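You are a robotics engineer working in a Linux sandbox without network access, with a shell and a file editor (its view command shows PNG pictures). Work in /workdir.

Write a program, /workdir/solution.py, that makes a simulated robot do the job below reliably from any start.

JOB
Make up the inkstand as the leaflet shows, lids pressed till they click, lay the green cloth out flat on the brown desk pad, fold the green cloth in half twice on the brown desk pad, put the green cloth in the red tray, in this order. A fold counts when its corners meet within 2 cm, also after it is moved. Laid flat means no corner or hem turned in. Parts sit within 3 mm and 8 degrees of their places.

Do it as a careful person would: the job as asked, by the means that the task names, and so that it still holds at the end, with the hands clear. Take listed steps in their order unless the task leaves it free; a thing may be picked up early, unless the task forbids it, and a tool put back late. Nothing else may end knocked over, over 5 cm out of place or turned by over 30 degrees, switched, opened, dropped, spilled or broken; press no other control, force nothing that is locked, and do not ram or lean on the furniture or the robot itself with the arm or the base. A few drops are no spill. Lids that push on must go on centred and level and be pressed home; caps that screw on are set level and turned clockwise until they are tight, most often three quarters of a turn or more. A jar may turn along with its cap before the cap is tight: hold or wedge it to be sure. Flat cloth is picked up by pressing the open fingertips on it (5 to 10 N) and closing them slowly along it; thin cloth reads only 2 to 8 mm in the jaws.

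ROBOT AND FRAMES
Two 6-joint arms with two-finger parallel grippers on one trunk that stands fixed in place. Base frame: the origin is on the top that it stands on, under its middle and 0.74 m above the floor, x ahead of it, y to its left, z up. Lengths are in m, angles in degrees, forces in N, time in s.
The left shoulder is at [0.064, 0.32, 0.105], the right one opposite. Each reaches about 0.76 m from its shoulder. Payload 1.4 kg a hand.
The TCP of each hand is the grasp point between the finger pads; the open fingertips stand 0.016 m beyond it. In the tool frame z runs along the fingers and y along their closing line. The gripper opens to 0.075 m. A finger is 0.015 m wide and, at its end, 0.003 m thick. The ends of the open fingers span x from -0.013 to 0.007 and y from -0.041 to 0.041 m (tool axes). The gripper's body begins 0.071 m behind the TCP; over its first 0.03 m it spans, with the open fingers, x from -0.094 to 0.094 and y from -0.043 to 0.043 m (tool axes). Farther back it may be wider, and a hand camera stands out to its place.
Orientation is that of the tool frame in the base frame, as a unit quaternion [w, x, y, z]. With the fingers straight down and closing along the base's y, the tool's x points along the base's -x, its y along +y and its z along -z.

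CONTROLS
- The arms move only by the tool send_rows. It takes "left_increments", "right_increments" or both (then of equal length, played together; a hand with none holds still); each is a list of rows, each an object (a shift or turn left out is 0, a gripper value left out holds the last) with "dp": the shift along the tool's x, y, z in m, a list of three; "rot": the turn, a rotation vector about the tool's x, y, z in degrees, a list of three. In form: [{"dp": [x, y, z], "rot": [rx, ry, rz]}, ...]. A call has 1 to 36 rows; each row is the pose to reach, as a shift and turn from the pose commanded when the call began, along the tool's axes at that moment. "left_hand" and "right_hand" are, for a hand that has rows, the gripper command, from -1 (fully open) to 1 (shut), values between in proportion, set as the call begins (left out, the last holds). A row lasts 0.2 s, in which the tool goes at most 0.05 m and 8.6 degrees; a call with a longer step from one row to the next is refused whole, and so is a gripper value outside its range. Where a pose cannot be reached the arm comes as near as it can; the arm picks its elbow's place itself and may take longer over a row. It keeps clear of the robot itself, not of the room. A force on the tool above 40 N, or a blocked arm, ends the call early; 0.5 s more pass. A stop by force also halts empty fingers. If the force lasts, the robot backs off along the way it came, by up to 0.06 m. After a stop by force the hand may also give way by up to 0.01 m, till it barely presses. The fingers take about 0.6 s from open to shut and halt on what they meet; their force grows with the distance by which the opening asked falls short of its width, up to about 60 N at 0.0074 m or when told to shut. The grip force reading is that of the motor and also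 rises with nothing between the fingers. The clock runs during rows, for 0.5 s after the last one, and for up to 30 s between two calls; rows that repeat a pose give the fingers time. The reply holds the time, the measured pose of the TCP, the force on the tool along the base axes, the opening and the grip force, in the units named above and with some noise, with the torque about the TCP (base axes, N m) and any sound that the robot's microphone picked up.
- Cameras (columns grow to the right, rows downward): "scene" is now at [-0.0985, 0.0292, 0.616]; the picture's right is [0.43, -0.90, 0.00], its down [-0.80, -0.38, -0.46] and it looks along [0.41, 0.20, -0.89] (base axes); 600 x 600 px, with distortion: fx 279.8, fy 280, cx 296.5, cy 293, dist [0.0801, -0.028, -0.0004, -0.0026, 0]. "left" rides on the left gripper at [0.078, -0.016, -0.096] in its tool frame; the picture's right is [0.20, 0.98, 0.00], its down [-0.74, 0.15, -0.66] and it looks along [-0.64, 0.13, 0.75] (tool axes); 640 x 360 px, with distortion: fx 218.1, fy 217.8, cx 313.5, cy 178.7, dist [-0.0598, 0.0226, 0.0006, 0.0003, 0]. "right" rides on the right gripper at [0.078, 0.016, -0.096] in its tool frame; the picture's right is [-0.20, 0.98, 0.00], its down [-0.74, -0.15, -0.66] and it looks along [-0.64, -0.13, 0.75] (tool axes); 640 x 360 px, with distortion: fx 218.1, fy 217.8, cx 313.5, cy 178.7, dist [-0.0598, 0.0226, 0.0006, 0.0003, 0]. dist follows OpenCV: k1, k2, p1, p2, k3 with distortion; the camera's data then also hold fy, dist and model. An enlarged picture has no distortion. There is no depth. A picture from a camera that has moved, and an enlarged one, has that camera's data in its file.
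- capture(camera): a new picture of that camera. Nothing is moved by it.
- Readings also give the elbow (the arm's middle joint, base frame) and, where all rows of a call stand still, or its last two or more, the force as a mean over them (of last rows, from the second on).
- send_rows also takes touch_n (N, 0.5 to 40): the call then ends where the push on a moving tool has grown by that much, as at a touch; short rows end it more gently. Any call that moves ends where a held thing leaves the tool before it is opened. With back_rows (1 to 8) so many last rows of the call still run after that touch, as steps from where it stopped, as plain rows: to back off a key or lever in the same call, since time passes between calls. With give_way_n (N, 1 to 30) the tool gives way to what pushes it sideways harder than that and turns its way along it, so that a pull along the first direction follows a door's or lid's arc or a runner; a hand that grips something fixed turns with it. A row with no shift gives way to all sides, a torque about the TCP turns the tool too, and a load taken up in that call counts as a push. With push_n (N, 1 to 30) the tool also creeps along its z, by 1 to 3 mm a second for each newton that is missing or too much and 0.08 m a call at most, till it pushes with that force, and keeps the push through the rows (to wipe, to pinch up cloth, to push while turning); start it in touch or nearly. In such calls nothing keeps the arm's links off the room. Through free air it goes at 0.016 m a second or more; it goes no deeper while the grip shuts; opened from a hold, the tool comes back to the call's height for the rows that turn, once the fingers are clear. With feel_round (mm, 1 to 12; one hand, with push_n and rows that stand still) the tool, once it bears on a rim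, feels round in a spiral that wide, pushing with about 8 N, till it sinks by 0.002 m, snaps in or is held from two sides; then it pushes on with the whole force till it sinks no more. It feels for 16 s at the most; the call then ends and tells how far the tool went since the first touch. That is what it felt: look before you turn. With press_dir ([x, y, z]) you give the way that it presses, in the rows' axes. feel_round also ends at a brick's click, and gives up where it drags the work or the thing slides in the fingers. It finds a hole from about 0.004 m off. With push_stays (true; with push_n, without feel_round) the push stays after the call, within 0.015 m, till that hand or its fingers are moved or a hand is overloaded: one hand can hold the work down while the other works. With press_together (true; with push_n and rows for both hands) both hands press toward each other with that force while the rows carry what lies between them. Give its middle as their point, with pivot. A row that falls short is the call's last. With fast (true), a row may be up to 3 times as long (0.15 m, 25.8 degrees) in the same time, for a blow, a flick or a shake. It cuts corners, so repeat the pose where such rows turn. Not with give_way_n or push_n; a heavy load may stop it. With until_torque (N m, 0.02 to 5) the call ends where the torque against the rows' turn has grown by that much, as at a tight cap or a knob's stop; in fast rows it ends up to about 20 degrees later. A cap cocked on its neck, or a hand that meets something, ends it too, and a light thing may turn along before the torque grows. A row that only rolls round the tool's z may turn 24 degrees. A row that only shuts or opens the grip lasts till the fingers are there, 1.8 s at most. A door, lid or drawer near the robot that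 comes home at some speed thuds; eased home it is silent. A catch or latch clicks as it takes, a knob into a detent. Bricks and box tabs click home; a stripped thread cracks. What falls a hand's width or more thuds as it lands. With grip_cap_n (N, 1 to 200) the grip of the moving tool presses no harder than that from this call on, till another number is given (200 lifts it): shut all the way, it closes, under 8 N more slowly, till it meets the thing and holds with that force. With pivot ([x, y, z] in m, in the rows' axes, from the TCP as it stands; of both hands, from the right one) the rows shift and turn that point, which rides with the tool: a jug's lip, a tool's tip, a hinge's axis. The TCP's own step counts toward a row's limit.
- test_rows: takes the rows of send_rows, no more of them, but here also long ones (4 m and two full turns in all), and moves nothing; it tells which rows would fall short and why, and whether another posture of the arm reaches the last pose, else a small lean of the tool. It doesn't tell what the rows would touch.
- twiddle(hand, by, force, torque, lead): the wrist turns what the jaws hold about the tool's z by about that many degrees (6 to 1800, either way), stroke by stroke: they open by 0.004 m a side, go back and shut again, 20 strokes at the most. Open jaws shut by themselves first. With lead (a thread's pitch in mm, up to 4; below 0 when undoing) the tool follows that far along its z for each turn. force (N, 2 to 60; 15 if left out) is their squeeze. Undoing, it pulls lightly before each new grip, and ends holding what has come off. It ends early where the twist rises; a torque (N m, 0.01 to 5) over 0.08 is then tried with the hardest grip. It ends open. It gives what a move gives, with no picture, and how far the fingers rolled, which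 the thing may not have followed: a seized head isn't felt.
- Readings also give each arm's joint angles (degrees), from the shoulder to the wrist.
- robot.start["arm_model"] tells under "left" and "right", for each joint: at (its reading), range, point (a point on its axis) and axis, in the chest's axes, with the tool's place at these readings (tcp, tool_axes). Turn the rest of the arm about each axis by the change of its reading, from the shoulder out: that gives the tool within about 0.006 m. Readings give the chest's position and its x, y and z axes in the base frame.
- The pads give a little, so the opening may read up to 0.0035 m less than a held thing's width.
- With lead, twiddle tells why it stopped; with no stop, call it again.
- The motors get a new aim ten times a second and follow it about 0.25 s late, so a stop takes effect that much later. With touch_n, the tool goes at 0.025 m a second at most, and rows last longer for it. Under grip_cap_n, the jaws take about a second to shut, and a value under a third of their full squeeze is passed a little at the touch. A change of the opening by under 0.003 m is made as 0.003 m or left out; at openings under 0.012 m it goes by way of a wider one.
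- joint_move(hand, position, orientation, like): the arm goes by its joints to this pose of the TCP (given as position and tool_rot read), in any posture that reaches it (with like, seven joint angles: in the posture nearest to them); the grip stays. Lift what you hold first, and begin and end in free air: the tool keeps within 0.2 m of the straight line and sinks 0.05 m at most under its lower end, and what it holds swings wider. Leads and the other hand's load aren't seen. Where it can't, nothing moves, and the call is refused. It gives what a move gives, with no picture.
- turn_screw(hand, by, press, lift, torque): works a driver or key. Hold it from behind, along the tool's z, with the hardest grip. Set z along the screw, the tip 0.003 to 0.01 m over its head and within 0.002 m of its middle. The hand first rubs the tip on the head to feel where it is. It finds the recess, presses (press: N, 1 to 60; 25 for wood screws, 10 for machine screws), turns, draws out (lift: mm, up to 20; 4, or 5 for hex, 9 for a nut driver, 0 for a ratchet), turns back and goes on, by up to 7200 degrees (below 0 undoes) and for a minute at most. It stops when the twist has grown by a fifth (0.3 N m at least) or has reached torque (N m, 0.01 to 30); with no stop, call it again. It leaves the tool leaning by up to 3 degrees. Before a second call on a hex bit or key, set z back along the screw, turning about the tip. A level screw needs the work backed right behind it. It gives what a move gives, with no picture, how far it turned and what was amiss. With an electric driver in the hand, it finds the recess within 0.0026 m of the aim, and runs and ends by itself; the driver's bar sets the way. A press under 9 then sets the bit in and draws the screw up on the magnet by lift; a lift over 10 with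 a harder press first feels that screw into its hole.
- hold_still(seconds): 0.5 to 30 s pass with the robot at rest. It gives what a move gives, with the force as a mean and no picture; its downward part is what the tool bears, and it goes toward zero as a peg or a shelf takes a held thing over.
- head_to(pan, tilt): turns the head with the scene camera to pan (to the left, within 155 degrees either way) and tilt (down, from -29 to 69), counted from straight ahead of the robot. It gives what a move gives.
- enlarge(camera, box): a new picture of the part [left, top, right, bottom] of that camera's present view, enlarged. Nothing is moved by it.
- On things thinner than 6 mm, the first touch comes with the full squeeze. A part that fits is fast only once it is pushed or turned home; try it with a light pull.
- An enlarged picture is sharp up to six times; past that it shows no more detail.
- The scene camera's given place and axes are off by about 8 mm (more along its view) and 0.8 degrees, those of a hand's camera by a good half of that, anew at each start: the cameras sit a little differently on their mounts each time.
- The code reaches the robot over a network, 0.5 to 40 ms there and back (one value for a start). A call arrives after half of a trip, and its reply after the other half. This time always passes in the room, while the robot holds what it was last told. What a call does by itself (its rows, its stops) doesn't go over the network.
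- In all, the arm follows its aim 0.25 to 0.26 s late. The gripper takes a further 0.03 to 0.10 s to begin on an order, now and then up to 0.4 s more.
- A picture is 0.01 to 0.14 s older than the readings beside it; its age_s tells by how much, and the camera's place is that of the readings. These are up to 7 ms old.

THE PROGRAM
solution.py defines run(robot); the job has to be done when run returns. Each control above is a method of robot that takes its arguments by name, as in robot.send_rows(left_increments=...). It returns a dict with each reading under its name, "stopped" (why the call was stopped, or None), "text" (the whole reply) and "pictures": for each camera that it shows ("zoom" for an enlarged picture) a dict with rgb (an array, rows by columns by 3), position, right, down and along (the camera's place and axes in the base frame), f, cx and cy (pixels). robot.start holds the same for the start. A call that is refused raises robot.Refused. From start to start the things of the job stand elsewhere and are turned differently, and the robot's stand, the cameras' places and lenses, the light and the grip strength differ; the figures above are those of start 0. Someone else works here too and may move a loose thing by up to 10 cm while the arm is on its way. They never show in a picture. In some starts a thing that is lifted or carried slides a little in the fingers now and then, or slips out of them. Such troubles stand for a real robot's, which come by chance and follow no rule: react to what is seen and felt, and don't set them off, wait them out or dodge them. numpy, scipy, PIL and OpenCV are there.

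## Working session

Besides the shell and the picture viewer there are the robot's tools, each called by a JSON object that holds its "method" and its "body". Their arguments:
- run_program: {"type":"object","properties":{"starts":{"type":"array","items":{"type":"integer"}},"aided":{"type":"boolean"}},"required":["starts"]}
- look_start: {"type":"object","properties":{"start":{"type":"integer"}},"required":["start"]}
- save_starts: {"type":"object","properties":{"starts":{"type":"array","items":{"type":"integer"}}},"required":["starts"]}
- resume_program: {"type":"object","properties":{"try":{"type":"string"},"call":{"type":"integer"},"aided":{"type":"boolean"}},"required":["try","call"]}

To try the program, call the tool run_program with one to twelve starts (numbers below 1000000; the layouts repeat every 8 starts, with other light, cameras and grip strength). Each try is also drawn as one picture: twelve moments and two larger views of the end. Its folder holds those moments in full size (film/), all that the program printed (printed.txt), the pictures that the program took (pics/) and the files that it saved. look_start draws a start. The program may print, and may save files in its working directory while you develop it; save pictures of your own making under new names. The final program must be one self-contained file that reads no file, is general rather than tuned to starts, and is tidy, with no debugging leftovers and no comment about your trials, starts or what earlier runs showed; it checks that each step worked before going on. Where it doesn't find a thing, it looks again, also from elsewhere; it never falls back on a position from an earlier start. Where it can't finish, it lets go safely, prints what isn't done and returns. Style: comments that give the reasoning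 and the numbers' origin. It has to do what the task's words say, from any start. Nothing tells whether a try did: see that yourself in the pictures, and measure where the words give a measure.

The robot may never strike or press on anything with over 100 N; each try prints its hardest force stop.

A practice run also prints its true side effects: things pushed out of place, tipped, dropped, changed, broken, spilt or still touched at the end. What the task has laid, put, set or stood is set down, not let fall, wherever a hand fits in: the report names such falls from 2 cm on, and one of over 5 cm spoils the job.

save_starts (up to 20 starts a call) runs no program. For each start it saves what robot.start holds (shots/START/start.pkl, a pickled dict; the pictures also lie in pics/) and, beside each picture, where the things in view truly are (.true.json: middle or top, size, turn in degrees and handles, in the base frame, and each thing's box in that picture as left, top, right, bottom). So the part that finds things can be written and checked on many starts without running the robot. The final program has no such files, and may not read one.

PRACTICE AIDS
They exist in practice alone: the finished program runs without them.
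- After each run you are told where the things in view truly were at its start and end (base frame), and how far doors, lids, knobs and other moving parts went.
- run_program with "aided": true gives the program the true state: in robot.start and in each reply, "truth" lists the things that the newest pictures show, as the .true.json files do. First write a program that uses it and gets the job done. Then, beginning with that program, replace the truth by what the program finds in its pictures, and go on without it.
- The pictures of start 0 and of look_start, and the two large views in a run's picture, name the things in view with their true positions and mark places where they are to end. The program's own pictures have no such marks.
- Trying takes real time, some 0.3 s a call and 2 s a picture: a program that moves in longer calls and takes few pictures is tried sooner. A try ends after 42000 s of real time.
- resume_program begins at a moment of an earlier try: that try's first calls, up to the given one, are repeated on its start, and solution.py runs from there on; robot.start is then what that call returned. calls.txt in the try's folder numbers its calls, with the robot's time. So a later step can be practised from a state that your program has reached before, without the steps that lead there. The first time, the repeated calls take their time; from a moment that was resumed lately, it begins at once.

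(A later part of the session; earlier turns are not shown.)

```bash
cd /workdir && cat src/n_cloth.py src/m_cloth.py
```

```text
# --------------------------------------------------------- handling cloth

SCOOP_TILT = 50  # degrees from upright, as far as the hand's body allows


def sole(R):
    """From the TCP to the middle of the line on which the ends of the fingers bear."""
    return R @ [np.interp(-R[2, 0], [-0.09, 0.09], [HEEL, TOE]), 0, TIP]


def standing(point, R):
    return np.asarray(point, float) - sole(R), R


def compromise(wishes, before, beside=None):
    """Turns (rotation vectors) away from the wished poses that give the arms room, and the poses then.

    wishes gives each arm's (point, R); the turns are kept small and near to those before.
    A single arm makes room for the other as it stands, or for the posture beside that it is to take.
    """
    idle = [beside or arm.other.posture for arm in wishes if arm.other not in wishes]

    @functools.lru_cache(None)
    def posture(arm, *vector):
        return Posture(arm, standing(wishes[arm][0], turn(vector) @ wishes[arm][1]))

    def postures(x):
        return [posture(arm, *vector) for arm, vector in zip(wishes, x.reshape(-1, 3))]

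    def misfit(x):
        both = postures(x)
        room = np.concatenate([each.room for each in both] + [[Posture.apart(*both, *idle)]])
        return np.r_[x / 40, (x - before) / 60, np.logaddexp(0, 5 * (0.8 - room))]

    x, rng = descend(misfit, before), np.random.default_rng(0)
    for _ in range(12):
        if misfit(x)[2 * len(x):].max() > 1:  # caught in a corner
            x = min(x, descend(misfit, before + rng.normal(0, 15, len(x))), key=lambda x: length(misfit(x)))
    if misfit(x)[2 * len(x):].max() > 1.3: LOG('tight', [w[0] for w in wishes.values()], x.round(), np.argmax(misfit(x)[2 * len(x):]), 'room %.2f' % (0.8 - np.log(np.expm1(min(300, misfit(x)[2 * len(x):].max()))) / 5))
    return x, [each.pose for each in postures(x)]


def carry(rig, routes, step=0.025, beside=None):
    """Lead the fingertips along routes of (x, y, z, yaw), leaning no more than the arms need."""
    routes = {arm: np.array([[*arm.spot, arm.yaw], *route], float) for arm, route in routes.items()}
    counts = np.max([length(np.diff(route, axis=0) / [0.04, 0.04, 0.04, 20]) for route in routes.values()], 0)
    fine = [np.concatenate([np.linspace(a, b, int(n) + 2)[1:] for a, b, n in zip(route, route[1:], counts)])
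            for route in routes.values()]
    turns = np.concatenate([turn_of(arm.goal[1] @ down(arm.yaw, *arm.tilt).T) for arm in routes])
    stations = []
    for points in zip(*fine):
        turns, poses = compromise({arm: (p[:3], down(p[3], *arm.tilt)) for arm, p in zip(routes, points)}, turns, beside)
        stations.append(poses)
    for arm, route in routes.items():
        arm.yaw = route[-1, 3]
    return rig.travel(dict(zip(routes, zip(*stations))), step, free=False)


def carry_between(rig, way, step=0.025):
    """Lead both hands as one through stations of (x, y, z, span, turn): their middle, distance and turn from y."""
    now = wrap(heading(rig.left.spot - rig.right.spot) - 90)
    return carry(rig, {arm: [[*([x, y] + k * span / 2 * toward(turned + 90)), z, arm.yaw + turned - now]
                             for x, y, z, span, turned in way]
                       for arm, k in ((rig.left, 1), (rig.right, -1))}, step)


def shift(rig, moves, step=0.012, beside=None):
    return carry(rig, {arm: [[*(arm.spot + move), arm.yaw]] for arm, move in moves.items()}, step, beside)


def lift_off(rig, arms):
    shift(rig, {arm: 0.05 * UP for arm in arms}, 0.02)


class Stance:
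    """A way for a hand to stand on the cloth with its open fingertips on either side of a spot."""

    def __init__(self, arm, spot, yaw, pitch):
        self.arm, self.spot, self.yaw, self.pitch = arm, spot, yaw, pitch
        self.posture = Posture(arm, standing(at(spot, -0.003), down(yaw, pitch)), GATHER)
        self.cost = (pitch / 60) ** 2 + 4 * max(0, 1 - self.posture.room.min())


def stance_on(arm, patch, i):
    """The best stance for pinching a lobe of the cloth, with one fingertip just inside its end."""
    found, inward = [], heading(patch.inward(i) + unit(patch.middle - patch.rim[i]))
    for askew in (0, -15, 15):
        spot = patch.rim[i] + (GATHER / 2 + 0.004) * toward(inward + askew)
        yaw = arm.outward(spot) + wrap(inward + askew + 90 - arm.outward(spot), 180)
        for pitch in range(-36, 55, 6):
            found.append(Stance(arm, spot, yaw, pitch))
            found[-1].cost += (askew / 30) ** 2
    return min(found, key=lambda stance: stance.cost)


def set_down(rig, wishes, force):
    poses = dict(zip(wishes, compromise(wishes, np.zeros(3 * len(wishes)))[1]))
    for arm, pose in poses.items():
        arm.go(*pose, opening=arm.opening)
    low = compromise({arm: (at(point, 0.007), R) for arm, (point, R) in wishes.items()}, np.zeros(3 * len(wishes)))[1]
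    rig.travel({arm: [standing(at(point, z), R if arm.opening > 0.01 else pose[1]) for z in (0.025, 0.007)]
                for (arm, (point, R)), pose in zip(wishes.items(), low)}, 0.015)
    for arm in wishes:
        press(arm, force)


def work_fingers(rig, arms, opening, meet=0, step=0.007, rest=0, cap=40):
    """Open or shut pressing fingers; meet 1 keeps the inner one still, 0 their middle.

    They go in steps, because a lower layer of cloth only follows fingers that are slow.
    """
    starts = {arm: (*arm.goal, arm.opening) for arm in arms}
    steps = max(1, int(np.ceil(max(abs(arm.opening - opening) for arm in arms) / step)))
    for share in np.arange(1, steps + 1) / steps:
        closed = {arm: share * (start[2] - opening) for arm, start in starts.items()}
        poses = {arm: [(p + meet * arm.inner * R[:, 1] * closed[arm] / 2, R)] for arm, (p, R, _) in starts.items()}
        openings = {arm: start[2] - closed[arm] for arm, start in starts.items()}
        for _ in range(3):
            try:
                rig.play(poses, openings, rest=rest, free=False, grip_cap_n=cap)
                break
            except Trouble:  # a ridge that collapses between the fingers is taken for a thing lost
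                pass


def pinch(stance):
    """Press the open fingertips on the cloth, shut them on a ridge of it and raise that a little."""
    arm = stance.arm
    arm.yaw, arm.tilt, arm.opening = stance.yaw, (stance.pitch, 0), GATHER
    LOG('stance', arm.side, stance.spot, 'cost %.2f yaw %.0f pitch %.0f' % (stance.cost, stance.yaw, stance.pitch))
    set_down(arm.rig, {arm: (at(stance.spot, 0.08), stance.posture.pose[1])}, 7); HAND(arm, 'on')
    work_fingers(arm.rig, [arm], 0.0, 0, 0.012)
    arm.grip(0.0)
    arm.move(arm.goal[0] + 0.015 * UP, step=0.006); HAND(arm, 'pinched')
    LOG('pinched', arm.width)
    check_hold([arm])


def check_hold(arms):
    if min(arm.width for arm in arms) < EMPTY:
        raise Trouble('a hand does not hold the cloth')


def let_go(rig, arms, opening=0.04):
    rig.play({arm: [arm.goal] * 3 for arm in arms}, {arm: opening for arm in arms}, rest=0)
    lift_off(rig, arms)


def slide(rig, spots, pivot, goal, angle):
    """Press the right and left hands on two spots of the cloth and draw it over the desk.

    Its point pivot comes to the goal while it turns by the angle.
    """
    arms = (rig.right, rig.left)
    for arm, spot in zip(arms, spots):
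        arm.yaw, arm.tilt, arm.opening = arm.outward(spot) - angle / 2, (0, 0), 0.004
    set_down(rig, {arm: (at(spot, 0.04), down(arm.yaw)) for arm, spot in zip(arms, spots)}, 4)
    places = np.linspace([*pivot, 0], [*goal, angle], 2 + int(abs(angle) / 12))[1:]
    carry(rig, {arm: [[*placed(at(spot - pivot, arm.spot[2]), where), arm.yaw + where[2]] for where in places]
                for arm, spot in zip(arms, spots)}, 0.008)
    lift_off(rig, arms)


def scoop(rig, sides):
    """Take the cloth by its faces where it juts over the desk's edge; sides gives each hand's y of its edge.

    The lower finger dives past the edge, reaches 22 mm under all layers, and rises with them.
    """
    for arm in sides:
        arm.yaw, arm.tilt, arm.opening = 0.0, (0, MIRROR[arm.side] * SCOOP_TILT), FULL_OPENING
    wishes = {arm: (np.array([rig.brink + 0.02, y, 0.02]), down(0, *arm.tilt)) for arm, y in sides.items()}
    stations = {}
    for (arm, y), (_, R) in zip(sides.items(), compromise(wishes, np.zeros(6))[1]):
        arm.inner = -np.sign(R[2, 1])
        toe, slant = R @ [0.007, arm.inner * FULL_OPENING / 2, TIP], min(0, R[0, 2] / R[2, 2])
        stations[arm] = [([rig.brink + x + slant * min(z, 0), y + MIRROR[arm.side] * inward, z] - toe, R) for x, inward, z in
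                         [(0.012, -0.018, 0.015), (0.008, -0.012, -0.022), (0.005, 0.022, -0.03), (0.003, 0.022, 0.004)]]
        arm.go(*stations[arm].pop(0), opening=FULL_OPENING)
    rig.travel(stations, 0.008)
    work_fingers(rig, list(sides), 0.0, 1, 0.016, 1, 20)
    for arm in sides: HAND(arm, 'scoop')
    LOG('scoop', [arm.width for arm in sides])
    check_hold(sides)


def slip_out(rig):
    """Let go of scooped cloth; the lower fingers leave sideways, so that their pulls cancel."""
    arms, apart = (rig.right, rig.left), unit(rig.left.spot - rig.right.spot)
    work_fingers(rig, arms, 0.02, 1, 0.02, 1)
    shift(rig, {arm: 0.003 * UP - MIRROR[arm.side] * 0.035 * apart for arm in arms})
    lift_off(rig, arms)


def put_down(rig):
    """After a mishap, lay whatever the hands still hold on the pad."""
    arms = (rig.right, rig.left)
    holding = [arm for arm in arms if arm.opening == 0 and arm.width > EMPTY]
    for arm in arms:
        if arm not in holding:
            arm.move(arm.goal[0] + max(0, 0.05 - arm.tips[2]) * UP, opening=max(arm.opening, 0.03))
            step_aside(rig, [arm])
    if holding:
        move = rig.model['pad'][:2] + [0.05, -0.04] - np.mean([arm.spot[:2] for arm in holding], 0)
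        try:
            carry(rig, {arm: [[*(arm.spot[:2] + move), z, arm.yaw] for z in (max(arm.spot[2], 0.15), 0.02)] for arm in holding})
        except Trouble:
            pass
        let_go(rig, holding)


# ------------------------------------------------------------------ cloth

CLOTH_SIDE = 0.31
CLOTH_PLAN = Plan((-0.08, -0.36), (0.50, 0.52), 0.001)
FOOT_PLATE = np.concatenate([chain([x, 0.205, 0, 0.012], [x, 0.395, 0, 0.012], 12) for x in (0.035, 0.06, 0.082)])
AROUND = np.array([[x, y, z] for x in (-1, 0, 1) for y in (-1, 0, 1) for z in (-1, 0, 1) if x or y or z], float)
GATHER = 0.045  # the opening from which a pinch begins
EMPTY = 0.0005
STRIDE = 0.002  # between the points of an outline of the cloth


def cloth_in(rig, view, z):
    """The cells of the plan that show cloth in a picture from the head.

    In any light, green is 1.26 times as high against red on grey things as on the pad, and 2 times
    on the cloth. Its sheen is grey, so grey counts where nothing but the pad could be in view.
    """
    uv = view.project(at(CLOTH_PLAN.xy, z))
    rgb, seen = sample(blur(view.rgb, 1.0), uv) + 0.1, view.inside(uv)
    robot = np.zeros(view.rgb.shape[:2], np.float32)
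    for ball in np.r_[rig.left.posture.balls, rig.right.posture.balls, POLE[:8], FOOT_PLATE]:
        rim = view.project(ball[:3] + (ball[3] + 0.015) * unit(AROUND))
        cv2.fillConvexPoly(robot, cv2.convexHull(np.clip(rim, -9999, 9999).astype(np.int32)), 1.0)
    pad = rig.model['pad']
    bare = (np.abs((CLOTH_PLAN.xy - pad[:2]) @ rot('z', pad[2])[:2, :2]).max(-1) < PAD_SIDE / 2 - 0.006)
    bare &= seen & (sample(robot, uv) == 0)
    ratio = rgb[..., 1] / rgb[..., 0]
    if bare.any() and np.percentile(ratio[bare], 3) < 0.86:
        rig.pad_colour = np.median(rgb[bare & (ratio < 1.08 * np.percentile(ratio[bare], 3))], 0)
    red, green, _ = rig.pad_colour
    sure = rgb[..., 1] > 1.40 * green / red * rgb[..., 0] + 1.5
    sheen = bare & (ratio > 1.16 * green / red) & (rgb[..., 0] < 0.8 * red)
    mask = ndimage.binary_opening(seen & (sure | sheen), iterations=1)
    return ndimage.binary_fill_holes(largest(ndimage.binary_closing(mask, iterations=2), sure))


class Patch:
    """The cloth as the head sees it, taken to lie at the height z."""

    def __init__(self, rig, z=0.002):
        points = None
        for _ in range(2):
            self.view = rig.look(points, 14)
            self.mask = cloth_in(rig, self.view, z)
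            self.area = self.mask.sum() * CLOTH_PLAN.cell ** 2
            if self.area < 0.03 * CLOTH_SIDE ** 2:
                raise Trouble('the cloth is not to be seen')
            points = at(CLOTH_PLAN.xy[self.mask][::37], z)
        self.middle = CLOTH_PLAN.xy[self.mask].mean(0)
        contour = cv2.findContours(self.mask.astype(np.uint8), cv2.RETR_EXTERNAL, cv2.CHAIN_APPROX_NONE)[0][0]
        rim = ndimage.gaussian_filter1d(CLOTH_PLAN.place(contour[:, 0]), 1.0, axis=0, mode='wrap')
        way = np.r_[0, np.cumsum(length(np.diff(rim, axis=0)))]
        self.rim = np.stack([np.interp(np.arange(0, way[-1], STRIDE), way, part) for part in rim.T], -1)

    def legs(self, reach):
        n = round(reach / STRIDE)
        return np.roll(self.rim, -n, 0) - self.rim, np.roll(self.rim, n, 0) - self.rim

    def angles(self, reach):
        """The inner angle of the outline at each of its points, between legs of this length."""
        ahead, back = (np.degrees(np.arctan2(leg[:, 1], leg[:, 0])) for leg in self.legs(reach))
        return (back - ahead) % 360

    def inward(self, i, reach=0.03):
        return toward(heading(self.legs(reach)[0][i]) + self.angles(reach)[i] / 2)

    def cornerness(self, i):
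        """Up to 1 for a true corner lying flat: folds are rounded, and meet a hem at any angle."""
        near, far = self.angles(0.012)[i], self.angles(0.03)[i]
        square = np.exp(-((near - 97) / 22) ** 2 - ((far - 93) / 16) ** 2)
        return max(square, 0.4 * (near < 90 and far < 90))

    def vertices(self, widest=150):
        angle = (self.angles(0.012) + self.angles(0.03)) / 2
        return np.flatnonzero((angle == ndimage.minimum_filter1d(angle, 17, mode='wrap')) & (angle < widest))

    def within(self, point, depth):
        """The nearest place that lies this far inside the outline."""
        inside = CLOTH_PLAN.xy[ndimage.distance_transform_edt(self.mask) * CLOTH_PLAN.cell >= depth]
        return inside[length(inside - point).argmin()]

    def along_hem(self, i, way, depth=0.009):
        """Places for two fingertips just inside the outline, from its point i on (way: 1 or -1)."""
        outer = self.within(self.rim[i % len(self.rim)], depth)
        ahead = np.roll(self.rim, -i, 0)[::way]
        inner = self.within(ahead[np.argmax(length(ahead - outer) > GATHER)], depth)
        return outer, outer + GATHER * unit(inner - outer)

    def hems(self):
        """Pairs of true corners with a hem running from the first to the second, the surest first."""
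        corners = self.vertices(130)
        return sorted(((self.cornerness(i) * self.cornerness(j), i, j) for i in corners for j in corners
                       if 0.7 < length(self.rim[j] - self.rim[i]) / CLOTH_SIDE < 1.07
                       and 0.82 < (j - i) % len(self.rim) * STRIDE / CLOTH_SIDE < 1.2), reverse=True)

    def lobes(self):
        """The points of the outline that stick out farthest within 4 cm either way."""
        far = length(self.rim - self.middle)
        return np.flatnonzero(far == ndimage.maximum_filter1d(far, 41, mode='wrap'))

    def far_edge(self, width):
        """The right and left ends of a straight edge of this width that faces away from the robot, if there is one."""
        found, corners = [], self.vertices(130)
        for i in corners:
            for j in corners:
                edge, way = self.rim[j] - self.rim[i], (j - i) % len(self.rim) * STRIDE
                if abs(length(edge) - width) < 0.035 and way < 1.12 * length(edge) and abs(heading(edge) - 90) < 45:
                    found.append((abs(length(edge) - width), i, j))
        return self.rim[list(min(found)[1:])] if found else None

    def quadrangle(self):
        """Corners of the four straight sides that fit the outline: near left, near right, far right, far left."""
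        box = cv2.boxPoints(cv2.minAreaRect(self.rim.astype(np.float32))).astype(float)
        out = unit(box - np.roll(box, 1, 0)) + unit(box - np.roll(box, -1, 0))
        corners = box[np.argsort([(heading(v) - 90) % 360 for v in out])]
        for _ in range(3):
            nearest = self.off_sides(corners).argmin(0)
            if np.bincount(nearest, minlength=4).min() < 5:
                break
            lines = [cv2.fitLine(self.rim[nearest == k] * 1000, cv2.DIST_L1, 0, 0.01, 0.01).ravel() for k in range(4)]
            lines = np.array([[-dy, dx, (dy * x - dx * y) / 1000] for dx, dy, x, y in lines], float)
            crossings = np.cross(np.roll(lines, 1, 0), lines)
            corners = crossings[:, :2] / crossings[:, 2:]
        return corners

    def off_sides(self, corners):
        """Distances of the outline's points from each side of a polygon."""
        sides, ways = np.roll(corners, -1, 0) - corners, self.rim - corners[:, None]
        share = np.clip(np.einsum('kni,ki->kn', ways, sides) / length(sides)[:, None] ** 2, 0, 1)
        return length(ways - share[..., None] * sides[:, None])
```

```bash
cd /workdir && cat src/c_rig.py src/d_cal.py
```

```text
# ------------------------------------------------------------------- arms

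FULL_OPENING = 0.076  # m of opening for a gripper command of -1; the jaws stop at 0.075
TIP = 0.016           # the fingertips stand this far beyond the TCP
TOE, HEEL = 0.006, -0.008  # the flat end of a finger along the tool's x, felt by pressing it down aslant
# Each start has its own errors. The arm: six joint offsets and the sag of three joints (degrees)
# and a shift of the whole (m). A camera: turn (degrees) and shift (m) on its mount, and its lens.
ARM_SD = [1.2, 1.0, 1.0, 3.0, 3.0, 3.0, 0.7, 1.2, 1.2, 0.012, 0.012, 0.006]
HAND_CAMERA_SD = [0.5] * 3 + [0.006] * 3 + [0.006] * 3
HEAD_CAMERA_SD = [0.9] * 3 + [0.010] * 3 + [0.006] * 3
PLAY_SD = [0.08, 0.08, 0.08, 0.2, 0.2, 0.2]  # degrees; backlash, different after every move
TIPS = np.array([0.004, 0.0, TIP])  # the point between the very ends of the fingers
BACK = -0.025  # the hands stay ahead of this x; behind the arms stands the leaflet
POLE = np.r_[[[0, 0, 0.02, 0.055]], chain([0, 0, 0.06, 0.036], [-0.16, 0, 0.58, 0.036], 16)]  # bears the head


def over(tips, R):
    """The pose that puts the fingertips at this point."""
    return np.asarray(tips, float) - R @ TIPS, R


def between(a, b, share):
    return a[0] + (b[0] - a[0]) * share, a[1] @ turn(turn_of(a[1].T @ b[1]) * share)


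def rows_for(a, b, step):
    """Rows needed between two poses; 7 degrees a row stay under the limit of 8.6."""
    return max(1, int(np.ceil(max(length(b[0] - a[0]) / step, length(turn_of(a[1].T @ b[1])) / 7))))


def true_joints(q, errors):
    """Joint angles as they truly are, from those read. A joint sags as its load reaches out."""
    upper, fore, hand = np.radians([q[1], q[1] + q[2] - ELBOW_STRAIGHT, q[1] + q[2] + q[3]])
    hand_out = np.sin(hand) * np.sin(np.radians(q[4]))
    fore_out = np.sin(fore) - 1 + 0.3 * hand_out
    sag = errors[6:9] * [np.sin(upper) - 0.3 + 0.7 * fore_out, fore_out, hand_out]
    return q + errors[:6] + np.r_[0, sag, 0, 0]


class Posture:
    """An arm in some pose, and its room to each limit: 1 or more is comfortable, at 0 it is met.

    The robot keeps clear of itself by its readings, so that part is judged by them too.
    """

    def __init__(self, arm, pose, opening=None):
        self.pose, read = pose, arm.as_read(pose)
        shape = hand_balls(arm.side, arm.opening if opening is None else opening)
        hand, (upper, fore) = carried(shape, pose), link_balls(arm.side, *read)
        self.balls = np.concatenate([hand, *link_balls(arm.side, *pose)])
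        self.as_read = np.r_[carried(shape, read), upper, fore]
        q, short = inverse(arm.side, *read), length(arm.truly(read)[0] - pose[0])
        joints = np.r_[np.minimum(q - RANGES[:, 0], RANGES[:, 1] - q), q[2] - ELBOW_STRAIGHT - 10 - 1000 * short]
        bulky, laden = hand[hand[:, 3] > 0.015], np.r_[hand, carried(arm.load, pose)]
        desk, leaflet = (bulky[:, 2] - bulky[:, 3]).min(), (hand[:, 0] - hand[:, 3]).min() - BACK
        things = min([gap(laden, balls) for balls in arm.rig.obstacles.values()] + [desk, leaflet])
        self.room = np.r_[joints / 8, gap(self.as_read[:len(shape)], np.r_[upper, POLE]) / 0.015, things / 0.01]

    def apart(self, other):
        """Room to the other arm; test_rows objects once the balls are within 25 mm."""
        return min(gap(self.balls, other.balls) / 0.015, gap(self.as_read, other.as_read) / 0.03)


class Arm:
    """One arm. All poses that go in and out are true ones; only aim and read are the motors'."""

    def __init__(self, rig, side):
        self.rig, self.side = rig, side
        start = rig.robot.start
        self.take_readings(start)
        self.aim, self.opening = self.read, self.width
        self.load = np.zeros((0, 4))  # balls that fill what it holds, in the tool's axes
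        self.yaw, self.tilt = 0.0, (0, 0)  # how it last stood on the cloth
        self.inner = 0  # the side, along the tool's y, of the finger that lies under scooped cloth
        model, camera = start['arm_model'][side], View(start['pictures'][side])
        R = Rotation.from_matrix(np.array(model['tool_axes']).T).as_matrix()
        self.mount = (R.T @ (camera.p - self.read[0]), R.T @ camera.R)
        self.lens = camera.moved(*self.mount)  # the whole picture, in the tool's axes
        self.unknowns = [side + ' arm', side + ' camera']
        rig.model.add(self.unknowns[0], 0.0, ARM_SD)
        rig.model.add(self.unknowns[1], 0.0, HAND_CAMERA_SD)

    def take_readings(self, reply):
        w, x, y, z = reply[self.side + '_tool_rot']
        self.read = (np.array(reply[self.side + '_position'], float), Rotation.from_quat([x, y, z, w]).as_matrix())
        self.width = reply[self.side + '_width']
        self.force = np.array(reply[self.side + '_ft_force'], float)

    def truly(self, pose):
        errors = self.rig.model[self.unknowns[0]]
        p, R = forward(self.side, true_joints(inverse(self.side, *pose), errors))
        return p + errors[9:], R

    def as_read(self, pose):
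        errors = self.rig.model[self.unknowns[0]]
        wanted = inverse(self.side, pose[0] - errors[9:], pose[1])
        q = wanted
        for _ in range(3):
            q = q + wanted - true_joints(q, errors)
        return forward(self.side, q)

    @property
    def pose(self):
        return self.truly(self.read)

    @property
    def goal(self):
        return self.truly(self.aim)

    @property
    def tips(self):
        p, R = self.pose
        return p + R @ TIPS

    @property
    def spot(self):
        p, R = self.goal
        return p + sole(R)

    @property
    def other(self):
        return self.rig.right if self is self.rig.left else self.rig.left

    def outward(self, point):
        return heading(np.asarray(point)[:2] - FOOT[self.side][:2])

    @property
    def posture(self):
        return Posture(self, self.goal)

    def ease(self, pose, other=None, opening=None):
        posture = Posture(self, pose, opening)
        return min(posture.room.min(), posture.apart(other) if other else np.inf)

    def lean(self, tips, yaw, pitch=0):
        """The pose for the fingertips at this point that leans in or out no more than it must."""
        out = self.outward(tips)
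        wanted = down(np.clip(wrap(yaw - out), -105, 105), pitch)
        tried = []
        for tilt in sorted(range(-60, 101, 3), key=abs):
            pose = over(tips, rot('z', out) @ rot('y', -tilt) @ wanted)
            tried.append((self.ease(pose), pose))
            if tried[-1][0] >= 1:
                break
        return max(tried, key=lambda option: option[0])[1]

    def raised(self, pose, rise):
        """A pose this much higher. The wrist cannot keep the fingers down up there, so they may lean out."""
        tips, out = pose[0] + pose[1] @ TIPS + rise * UP, self.outward(pose[0])
        for tilt in range(0, 60, 2):
            high = over(tips, rot('z', out) @ rot('y', -tilt) @ rot('z', -out) @ pose[1])
            if inverse(self.side, *self.as_read(high))[3] < RANGES[3, 1] - 4:
                break
        return high

    def line(self, p, R=None, step=0.03, start=None):
        start = start or self.goal
        end = (np.asarray(p, float), start[1] if R is None else R)
        n = rows_for(start, end, step)
        return [between(start, end, k / n) for k in range(1, n + 1)]

    def sweep(self, p, R, step=0.035, start=None):
        """Poses on the way along which all joints turn evenly, so that none meets its limit."""
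        a, b = (inverse(self.side, *self.as_read(pose)) for pose in (start or self.goal, (np.asarray(p, float), R)))
        n = 2
        while True:
            poses = [forward(self.side, a + (b - a) * k / n) for k in range(n + 1)]
            worst = max(max(length(u[0] - v[0]) / step, length(turn_of(u[1].T @ v[1])) / 7)
                        for u, v in zip(poses, poses[1:]))
            if worst <= 1:
                return [self.truly(pose) for pose in poses[1:]]
            n = max(n + 1, int(n * worst))

    def way(self, p, R, start=None):
        """A clear way through free air: one sweep, or else two by the shortest of many detours."""
        ends, other = [start or self.goal, (np.asarray(p, float), R)], self.other.posture
        a, b = (inverse(self.side, *self.as_read(pose)) for pose in ends)
        least = min(1.0, *(self.ease(pose, other) for pose in ends)) - 0.15
        lowest = min((p + R @ TIPS)[2] for p, R in ends) - 0.015

        def clear(q):
            pose = self.truly(forward(self.side, q))
            return (pose[0] + pose[1] @ TIPS)[2] > lowest and self.ease(pose, other) > least

        def open_between(a, b):
            return all(map(clear, np.linspace(a, b, 2 + int(np.abs(b - a).max() / 2.5))))

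        if open_between(a, b):
            return self.sweep(*ends[1], start=ends[0])
        rng = np.random.default_rng(0)
        detours = a + (b - a) * rng.random((600, 6)) + rng.normal(size=(600, 6)) * np.linspace(5, 45, 600)[:, None]
        for q in sorted(detours, key=lambda q: length(q - a) + length(q - b)):
            if (RANGES[:, 0] < q).all() and (q < RANGES[:, 1]).all() and open_between(q, a) and open_between(q, b):
                first = self.sweep(*self.truly(forward(self.side, q)), start=ends[0])
                return first + self.sweep(*ends[1], start=first[-1])
        raise Trouble('the %s arm finds no clear way' % self.side)

    def go(self, p, R, **options):
        return self.follow(self.way(p, R), **options)

    def follow(self, poses, opening=None, **options):
        return self.rig.play({self: poses}, {} if opening is None else {self: opening}, **options)

    def move(self, p, R=None, step=0.03, **options):
        return self.follow(self.line(p, R, step), **options)

    def swing(self, p, R, **options):
        return self.follow(self.sweep(p, R), **options)

    def grip(self, opening, rows=3, **options):
        return self.follow([self.goal] * rows, opening, rest=0, **options)

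    def camera(self, view, x):
        """The view as it truly is, given x: the errors of arm and camera and the joints' play."""
        p, R = forward(self.side, true_joints(view.joints, x[:12]) + x[21:27])
        p = p + x[9:12]
        seen = view.moved(p + R @ (self.mount[0] + x[15:18]), R @ turn(x[12:15]) @ self.mount[1], x[18:21])
        seen.tool = (p, R)
        return seen

    def from_tool(self, view, x=None):
        """The view in the tool's axes."""
        x = self.rig.model[self.unknowns[1]] if x is None else x
        return view.moved(self.mount[0] + x[3:6], turn(x[:3]) @ self.mount[1], x[6:9])

    def look(self, points=None, border=10):
        """A picture from the hand; with points (in the tool's axes), enlarged around them."""
        view = self.rig.shoot(self.side, self.from_tool(self.lens), points, border)
        return self.adopt(view)

    def adopt(self, view):
        R = view.R @ self.mount[1].T
        view.joints, view.width = inverse(self.side, view.p - R @ self.mount[0], R), self.width
        return self.camera(view, np.r_[self.rig.model.belief(self.unknowns)[0], np.zeros(6)])

    def fingers_in(self, view, grow=0.002):
        """An image that is 1 where the gripper hides the view (hulls measured in its pictures)."""
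        mask, local = np.zeros(view.rgb.shape[:2], np.float32), self.from_tool(view)
        finger = np.array([[0.007, 0, 0.017], [0.007, 0.004, 0.017], [0.0, 0, 0.017], [0.009, 0.008, -0.006],
                           [0.009, 0.027, -0.052], [0.009, 0, -0.052], [-0.035, 0, -0.045], [-0.08, 0, -0.07],
                           [-0.03, 0.03, -0.08], [-0.015, 0, -0.012]])
        hulls = [(finger + [0, view.width / 2, 0]) * [1, s, 1] for s in (-1, 1)]
        hulls.append(np.array([[x, y, z] for y in (-0.07, 0.07) for x, z in ((-0.095, -0.066), (0.0, -0.11))]))
        for hull in hulls:
            corners = cv2.convexHull(np.round(np.clip(local.project(hull), -9999, 9999)).astype(np.int32))
            cv2.fillConvexPoly(mask, corners, 1.0)
            cv2.polylines(mask, [corners], True, 1.0, 1 + int(2 * grow * view.f[0] / 0.12))
        return mask


class Rig:
    """The robot, with a model of the errors of its arms and cameras that it fits as it looks."""

    def __init__(self, robot):
        self.robot, self.model, self.obstacles, self.clicked = robot, Estimate(), {}, False
        self.model.add('head camera', 0.0, HEAD_CAMERA_SD)
        self.left, self.right = Arm(self, 'left'), Arm(self, 'right')
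        self.head = View(robot.start['pictures']['scene'])

    def play(self, paths, openings=None, rest=2, free=True, **options):
        """Move the arms along their lists of poses, together; returns the last reply.

        rest rows let the lagging arms arrive. free says that the move ends touching nothing.
        """
        n = max(len(path) for path in paths.values()) + rest
        paths = {arm: [arm.as_read(pose) for pose in path] for arm, path in paths.items()}
        paths = {arm: path + path[-1:] * (n - len(path)) for arm, path in paths.items()}
        for arm, opening in (openings or {}).items():
            arm.opening = opening
            options[arm.side + '_hand'] = float(np.clip(1 - 2 * opening / FULL_OPENING, -1, 1))
        done = 0
        while done < n:
            # A call takes 36 rows, and a turn is told without ambiguity up to half a circle.
            count = 1
            while done + count < n and count < 36 and all(
                    length(turn_of(arm.aim[1].T @ path[done + count][1])) < 165 for arm, path in paths.items()):
                count += 1
            rows = {arm.side + '_increments': [{'dp': (arm.aim[1].T @ (p - arm.aim[0])).tolist(),
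                                                'rot': turn_of(arm.aim[1].T @ R).tolist()}
                                               for p, R in path[done:done + count]] for arm, path in paths.items()}
            reply = self.robot.send_rows(**rows, **options)
            done += count
            reply['cut'] = bool(reply['stopped']) or 'out of reach' in reply['text']
            self.clicked |= any(sound in line for line in reply['text'].splitlines() if line.startswith('heard')
                                for sound in ('snap', 'click'))
            for arm in (self.left, self.right):
                arm.take_readings(reply)
            for arm, path in paths.items():
                arm.aim = path[done - 1]
                # Stops and pushes shift the commanded pose unseen; at rest it is the pose read.
                astray = length(arm.aim[0] - arm.read[0]) > 0.002 or length(turn_of(arm.aim[1].T @ arm.read[1])) > 0.8
                if reply['cut'] or 'push_n' in options or (free and rest and done == n and astray):
                    arm.aim = arm.read
            if reply['cut']:
                raise Trouble(reply['stopped'] or 'a pose was out of reach')
        return reply

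    def travel(self, stations, step=0.025, **options):
        """Take the arms through their lists of poses, reaching each station at the same moment."""
        paths = {arm: [arm.goal] for arm in stations}
        for poses in zip(*stations.values()):
            n = max(rows_for(path[-1], pose, step) for path, pose in zip(paths.values(), poses))
            for path, pose in zip(paths.values(), poses):
                path += [between(path[-1], pose, k / n) for k in range(1, n + 1)]
        return self.play({arm: path[1:] for arm, path in paths.items()}, **options)

    def shoot(self, camera, whole, points, border):
        if points is None:
            return View(self.robot.capture(camera=camera)['pictures'][camera])
        uv = whole.project(points).reshape(-1, 2)
        low, high = np.clip(uv.min(0) - border, 0, whole.size), np.clip(uv.max(0) + border, 0, whole.size)
        half = whole.size / 2 * max(((high - low) / whole.size).max(), 1 / 6)  # sharp up to six times
        middle = np.clip((low + high) / 2, half, whole.size - half)
        box = np.round(np.r_[middle - half, middle + half]).astype(int).tolist()
        return View(self.robot.enlarge(camera=camera, box=box)['pictures']['zoom'])

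    def turn_head(self, pan, tilt):
        self.robot.head_to(pan=pan, tilt=tilt)
        self.head = self.shoot('scene', self.head, None, 0)

    def head_camera(self, view, x):
        p, R = view.given
        return view.moved(p + R @ x[3:6], R @ turn(x[:3]), x[6:9])

    def look(self, points=None, border=6):
        """A picture from the head; with points, enlarged around them."""
        return self.adopt(self.shoot('scene', self.adopt(self.head), points, border))

    def adopt(self, view):
        view.given = (view.p, view.R)
        return self.head_camera(view, self.model['head camera'])




def push(arm, poses, force, opening=None, **options):
    return arm.follow(poses, opening, rest=0, push_n=force, press_dir=(arm.aim[1].T @ -UP).tolist(), **options)


def press(arm, force, rows=4):
    """Creep down until the hand bears with this force; it goes on pressing afterwards."""
    for _ in range(6):
        before = arm.tips[2]
        push(arm, [arm.goal] * rows, force)
        if before - arm.tips[2] < 0.0015:
            return
# ------------------------------------------------------------ calibration

DESK = Plan((-0.10, -0.42), (0.50, 0.82), 0.004)  # all of the desk that lies before the arms
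GAZE = (30, 60)  # pan and tilt of the head that show it
PAD_SIDE = 0.42
PAD_OUTLINE = polygon(rectangle(0, 0, 0.0003, PAD_SIDE, PAD_SIDE), 70)
BROWN = np.array([1.0, -0.6, -0.4])  # the pad against the grey desk, in logarithms of red, green, blue


def find_fingertips(shown, gone, local):
    """Pixels of the two open fingertips: what is dark in one picture and not in the other."""
    a, b = (blur(view.rgb[..., 0], 0.8) ** 2 + 1 for view in (shown, gone))
    b *= np.median(a / b)
    dark = a < 0.35 * b
    if dark.sum() < 500:
        return None
    cover = cv2.resize((b - a) / np.maximum(b - np.median(a[dark]), 900), None, fx=3, fy=3, interpolation=cv2.INTER_CUBIC)
    labels, count = ndimage.label(ndimage.binary_opening(cover > 0.5, iterations=3))
    if count < 2:
        return None
    tips = []
    for label in 1 + np.argsort(np.bincount(labels.ravel())[1:])[-2:]:
        rays = local.rays((np.argwhere(labels == label)[:, ::-1] + 0.5) / 3 - 0.5)
        points = local.p - rays * (local.p[0] / rays[:, :1])  # on the plane of the two fingers
        end = points[:, 2].max()
        tips.append([0.0, points[points[:, 2] > end - 0.0015, 1].mean(), end])
    tips = np.array(sorted(tips, key=lambda tip: tip[1]))
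    plausible = abs(tips[0, 2] - tips[1, 2]) < 0.003 and 0.06 < tips[1, 1] - tips[0, 1] < 0.1
    return local.project(tips) if plausible else None


def learn_fingertips(arm):
    """Tie the hand's camera to its fingers. The hand must be open over a bright, plain ground."""
    around = np.array([[x, y, z] for x in (-0.004, 0.016) for y in (-0.052, 0.052) for z in (0.0, 0.03)])
    arm.grip(FULL_OPENING)
    shown = arm.look(around)
    arm.grip(0.004)
    gone = arm.look(around)
    arm.grip(FULL_OPENING)
    pixels = find_fingertips(shown, gone, arm.from_tool(shown))
    if pixels is None:
        return False
    # Where a finger's outline ends, measured against cameras calibrated by turning the wrist.
    tips = np.array([[0.0056, s * (shown.width / 2 + 0.00155), TIP] for s in (-1, 1)])
    arm.rig.model.observe(arm.unknowns[1:], lambda x: (arm.from_tool(shown, x).project(tips) - pixels).ravel() / 0.5)
    return True


def pad_alone(view, where, hidden):
    """A copy of a view with only the pad left on bare desk, and the mask of what hides its edge.

    The wooden rims of desk and trays have the pad's tint, only stronger, and would catch the outline.
    """
    hue = hues(view)
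    inner = view.project(placed(at(Plan((-0.2, -0.2), (0.2, 0.2), 0.005).xy, 0.0), where))
    inner = inner[view.inside(inner) & (sample(hidden, inner) == 0)]
    if len(inner) < 100:
        return view, np.ones_like(hidden)
    pad = opened((length(hue - commonest(sample(hue, inner), 0.04)) < 0.08) & (hidden == 0), 2.5)
    labels = ndimage.label(pad)[0]
    pad &= np.isin(labels, labels[opened(pad, 6)])
    ring = grown(pad, 8) & ~grown(pad, 3) & (view.rgb[..., 1] > np.median(view.rgb[pad, 1]))
    desk = length(hue - commonest(hue[ring], 0.04)) < 0.12
    on_edge = opened(~pad & ~desk, 2.5) & grown(pad, 3)
    alone = copy.copy(view)
    alone.rgb = np.where(grown(pad, 5)[..., None], view.rgb, np.median(view.rgb[ring & desk], 0))
    return alone, np.maximum(hidden, grown(on_edge, 4))


def learn_from(arm, marks):
    """Fit the arm's errors to one more picture of things of known shape; marks: (name, outline, tint, strong)."""
    model, view = arm.rig.model, arm.look()
    play = 'play %d' % len(model.slots)
    model.add(play, 0.0, PLAY_SD)
    used = False
    for name, outline, tint, strong in marks:
        names = arm.unknowns + [play, name]
        shown, hidden = view, arm.fingers_in(view)
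        if name == 'pad':
            shown, hidden = pad_alone(view, model['pad'], hidden)
        fit = EdgeFit(shown, lambda x, o=outline: arm.camera(view, x).project(placed(o, x[27:])),
                      *model.belief(names), tint, hidden, strong)
        DEBUG_FIT('learn ' + name, fit)
        if fit.count >= 40 and fit.share > 0.45 and fit.surprise < 7:
            model.observe(names, lambda x, f=fit: f.misfit(x) / 0.5)
            used = True
    return used


def learn_pad(rig):
    """Find the desk pad from the head and fit the head camera to its square."""
    where, score = locate(rig.look(), PAD_OUTLINE, 0.0, BROWN, 0.15, DESK, np.arange(-45, 45, 1.5))
    if score < 0.25:
        return False
    view = rig.look(placed(rectangle(0, 0, 0, PAD_SIDE, PAD_SIDE), where), 12)
    sd = [0.015, 0.015, 2.0]
    shown, hidden = pad_alone(view, where, np.zeros(view.rgb.shape[:2], np.float32))
    fit = EdgeFit(shown, lambda x: rig.head_camera(view, x).project(placed(PAD_OUTLINE, x[9:])),
                  np.r_[np.zeros(9), where], np.diag(np.r_[HEAD_CAMERA_SD, sd] ** 2), BROWN, hidden, 0.15)
    DEBUG_FIT('pad %.2f' % score, fit)
    if fit.share < 0.5:
        return False
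    rig.model.add('pad', fit.x[9:], sd)
    rig.model.observe(['head camera', 'pad'], lambda x: fit.misfit(x) / 0.5)
    return True


PAD_MARK = ('pad', PAD_OUTLINE, BROWN, 0.15)

TRAY_OUTLINE = polygon(rectangle(0, 0, 0, 0.218, 0.218), 40)  # as much of its red floor as the rim leaves in view
TRAY_RIM = np.c_[polygon(rectangle(0, 0, 0.012, 0.233, 0.233), 18)[:, 0], np.full(72, 0.010)]
# Poses (x, y from the pad's middle, z, yaw, pitch, roll) that show a hand the pad's edges with all joints turned.
PAD_VIEWS = {'left': [(0.13, 0.06, 0.13, -85, 0, 0), (-0.02, -0.11, 0.15, -100, 10, 0), (0.11, -0.09, 0.14, -45, 5, 0),
                      (0.16, 0.04, 0.09, 0, 0, -45), (0.11, 0.09, 0.16, 30, 0, 0)],
             'right': [(0.13, -0.18, 0.12, 85, 15, 0), (0.0, -0.25, 0.15, 120, 5, 0), (0.13, -0.26, 0.10, 140, 0, -15),
                       (0.12, -0.15, 0.22, 60, 30, 0), (0.14, -0.05, 0.12, 60, 30, 0), (0.15, -0.13, 0.09, 0, 0, 45),
                       (0.08, -0.17, 0.14, 10, 5, 15)]}
ASIDE = {'left': ([0.31, 0.44, 0.20], 25.0), 'right': ([0.36, -0.25, 0.16], 10.0)}  # out of the head's sight of the pad


def find_tray(rig):
    """The place of the red tray, whose rim the hands keep clear of from then on."""
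    for pan in (None, 0, -30):
        if pan is not None:
            rig.turn_head(pan, GAZE[1])
        where, score = locate(rig.look(), TRAY_OUTLINE, 0.013, np.array([0.6, -1.0, 0.4]), 0.3, DESK, np.arange(-45, 45, 2.0))
        LOG('tray', where, score, TRUTH.get('red tray', [{}])[0].get('centre'))
        if score > 0.3:
            break
    else:
        raise Trouble('the red tray is not to be found')
    if pan is not None:
        rig.turn_head(*GAZE)
    rig.obstacles['tray'] = carried(TRAY_RIM, pose_of(where))
    return where


def find_brink(rig):
    """The x of the desk's front edge, where its bright rim gives way to the floor."""
    pad = rig.model['pad']
    plan = Plan(pad[:2] + [PAD_SIDE / 2 + 0.01, -0.17], pad[:2] + [PAD_SIDE / 2 + 0.10, 0.15], 0.0005)
    light = np.median(plan.picture(rig.look(at(plan.xy, 0.0)), 0.0)[0][..., 0], axis=1) ** 2
    return plan.xy[ndimage.gaussian_filter1d(light, 2, order=1).argmin(), 0, 0]


def step_aside(rig, arms=None):
    for arm in arms or (rig.right, rig.left):
        if length(arm.tips - ASIDE[arm.side][0]) > 0.01:
            arm.go(*arm.lean(*ASIDE[arm.side]))


def beside_pad(rig, height):
    """Balls that fill the front of the desk to the left of the pad, where the parts tray stands."""
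    plan = Plan((0.04, PAD_SIDE / 2 + 0.035), (0.21, 0.50), 0.04)
    spots = placed(at(plan.xy.reshape(-1, 2), height - 0.035), rig.model['pad'])
    return np.c_[spots, np.full(len(spots), 0.035)]


def calibrate_arm(arm, heap):
    """Show the hand its fingertips over bare spots of the pad, and then the pad from many sides."""
    pad = arm.rig.model['pad']
    spots = [placed([x, -MIRROR[arm.side] * y, 0.035], pad) for y in (0.11, 0.15, 0.05) for x in (0.14, 0.07, 0.0)]
    for spot in sorted(spots, key=lambda spot: -min(length(heap.rim - spot[:2]).min(), 0.08))[:3]:
        arm.go(*arm.lean(spot, arm.outward(spot)))
        if learn_fingertips(arm):
            break
        LOG('no fingertips')
    else:
        raise Trouble('the %s camera does not see its fingers' % arm.side)
    used = 0
    for x, y, z, *angles in PAD_VIEWS[arm.side]:
        pose = (placed([x, y, z], pad), down(*angles))
        if arm.ease(pose) > 0.2:
            arm.go(*pose)
            used += learn_from(arm, [PAD_MARK])
        else: LOG('skip view', x, y, z, arm.ease(pose))
    step_aside(arm.rig, [arm])
    if used < 3:
        raise Trouble('the %s camera does not see the pad' % arm.side)


def calibrate(rig):
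    """The readings are off by up to 2 cm and 6 degrees; the pad's square serves to find out by how much."""
    for pan in (0, 15, -15):
        rig.turn_head(GAZE[0] + pan, GAZE[1])
        if learn_pad(rig):
            break
    else:
        raise Trouble('the desk pad is not to be found')
    rig.obstacles['parts tray'] = beside_pad(rig, 0.135)  # as high as a pen stands
    rig.left.move(*rig.left.raised(rig.left.goal, max(0, 0.19 - rig.left.tips[2])))
    step_aside(rig)
    find_tray(rig)
    heap = Patch(rig)
    rig.obstacles['heap'] = np.array([[*heap.middle, 0.0, 0.09]])
    for arm in (rig.right, rig.left):
        calibrate_arm(arm, heap)
    del rig.obstacles['heap']
```

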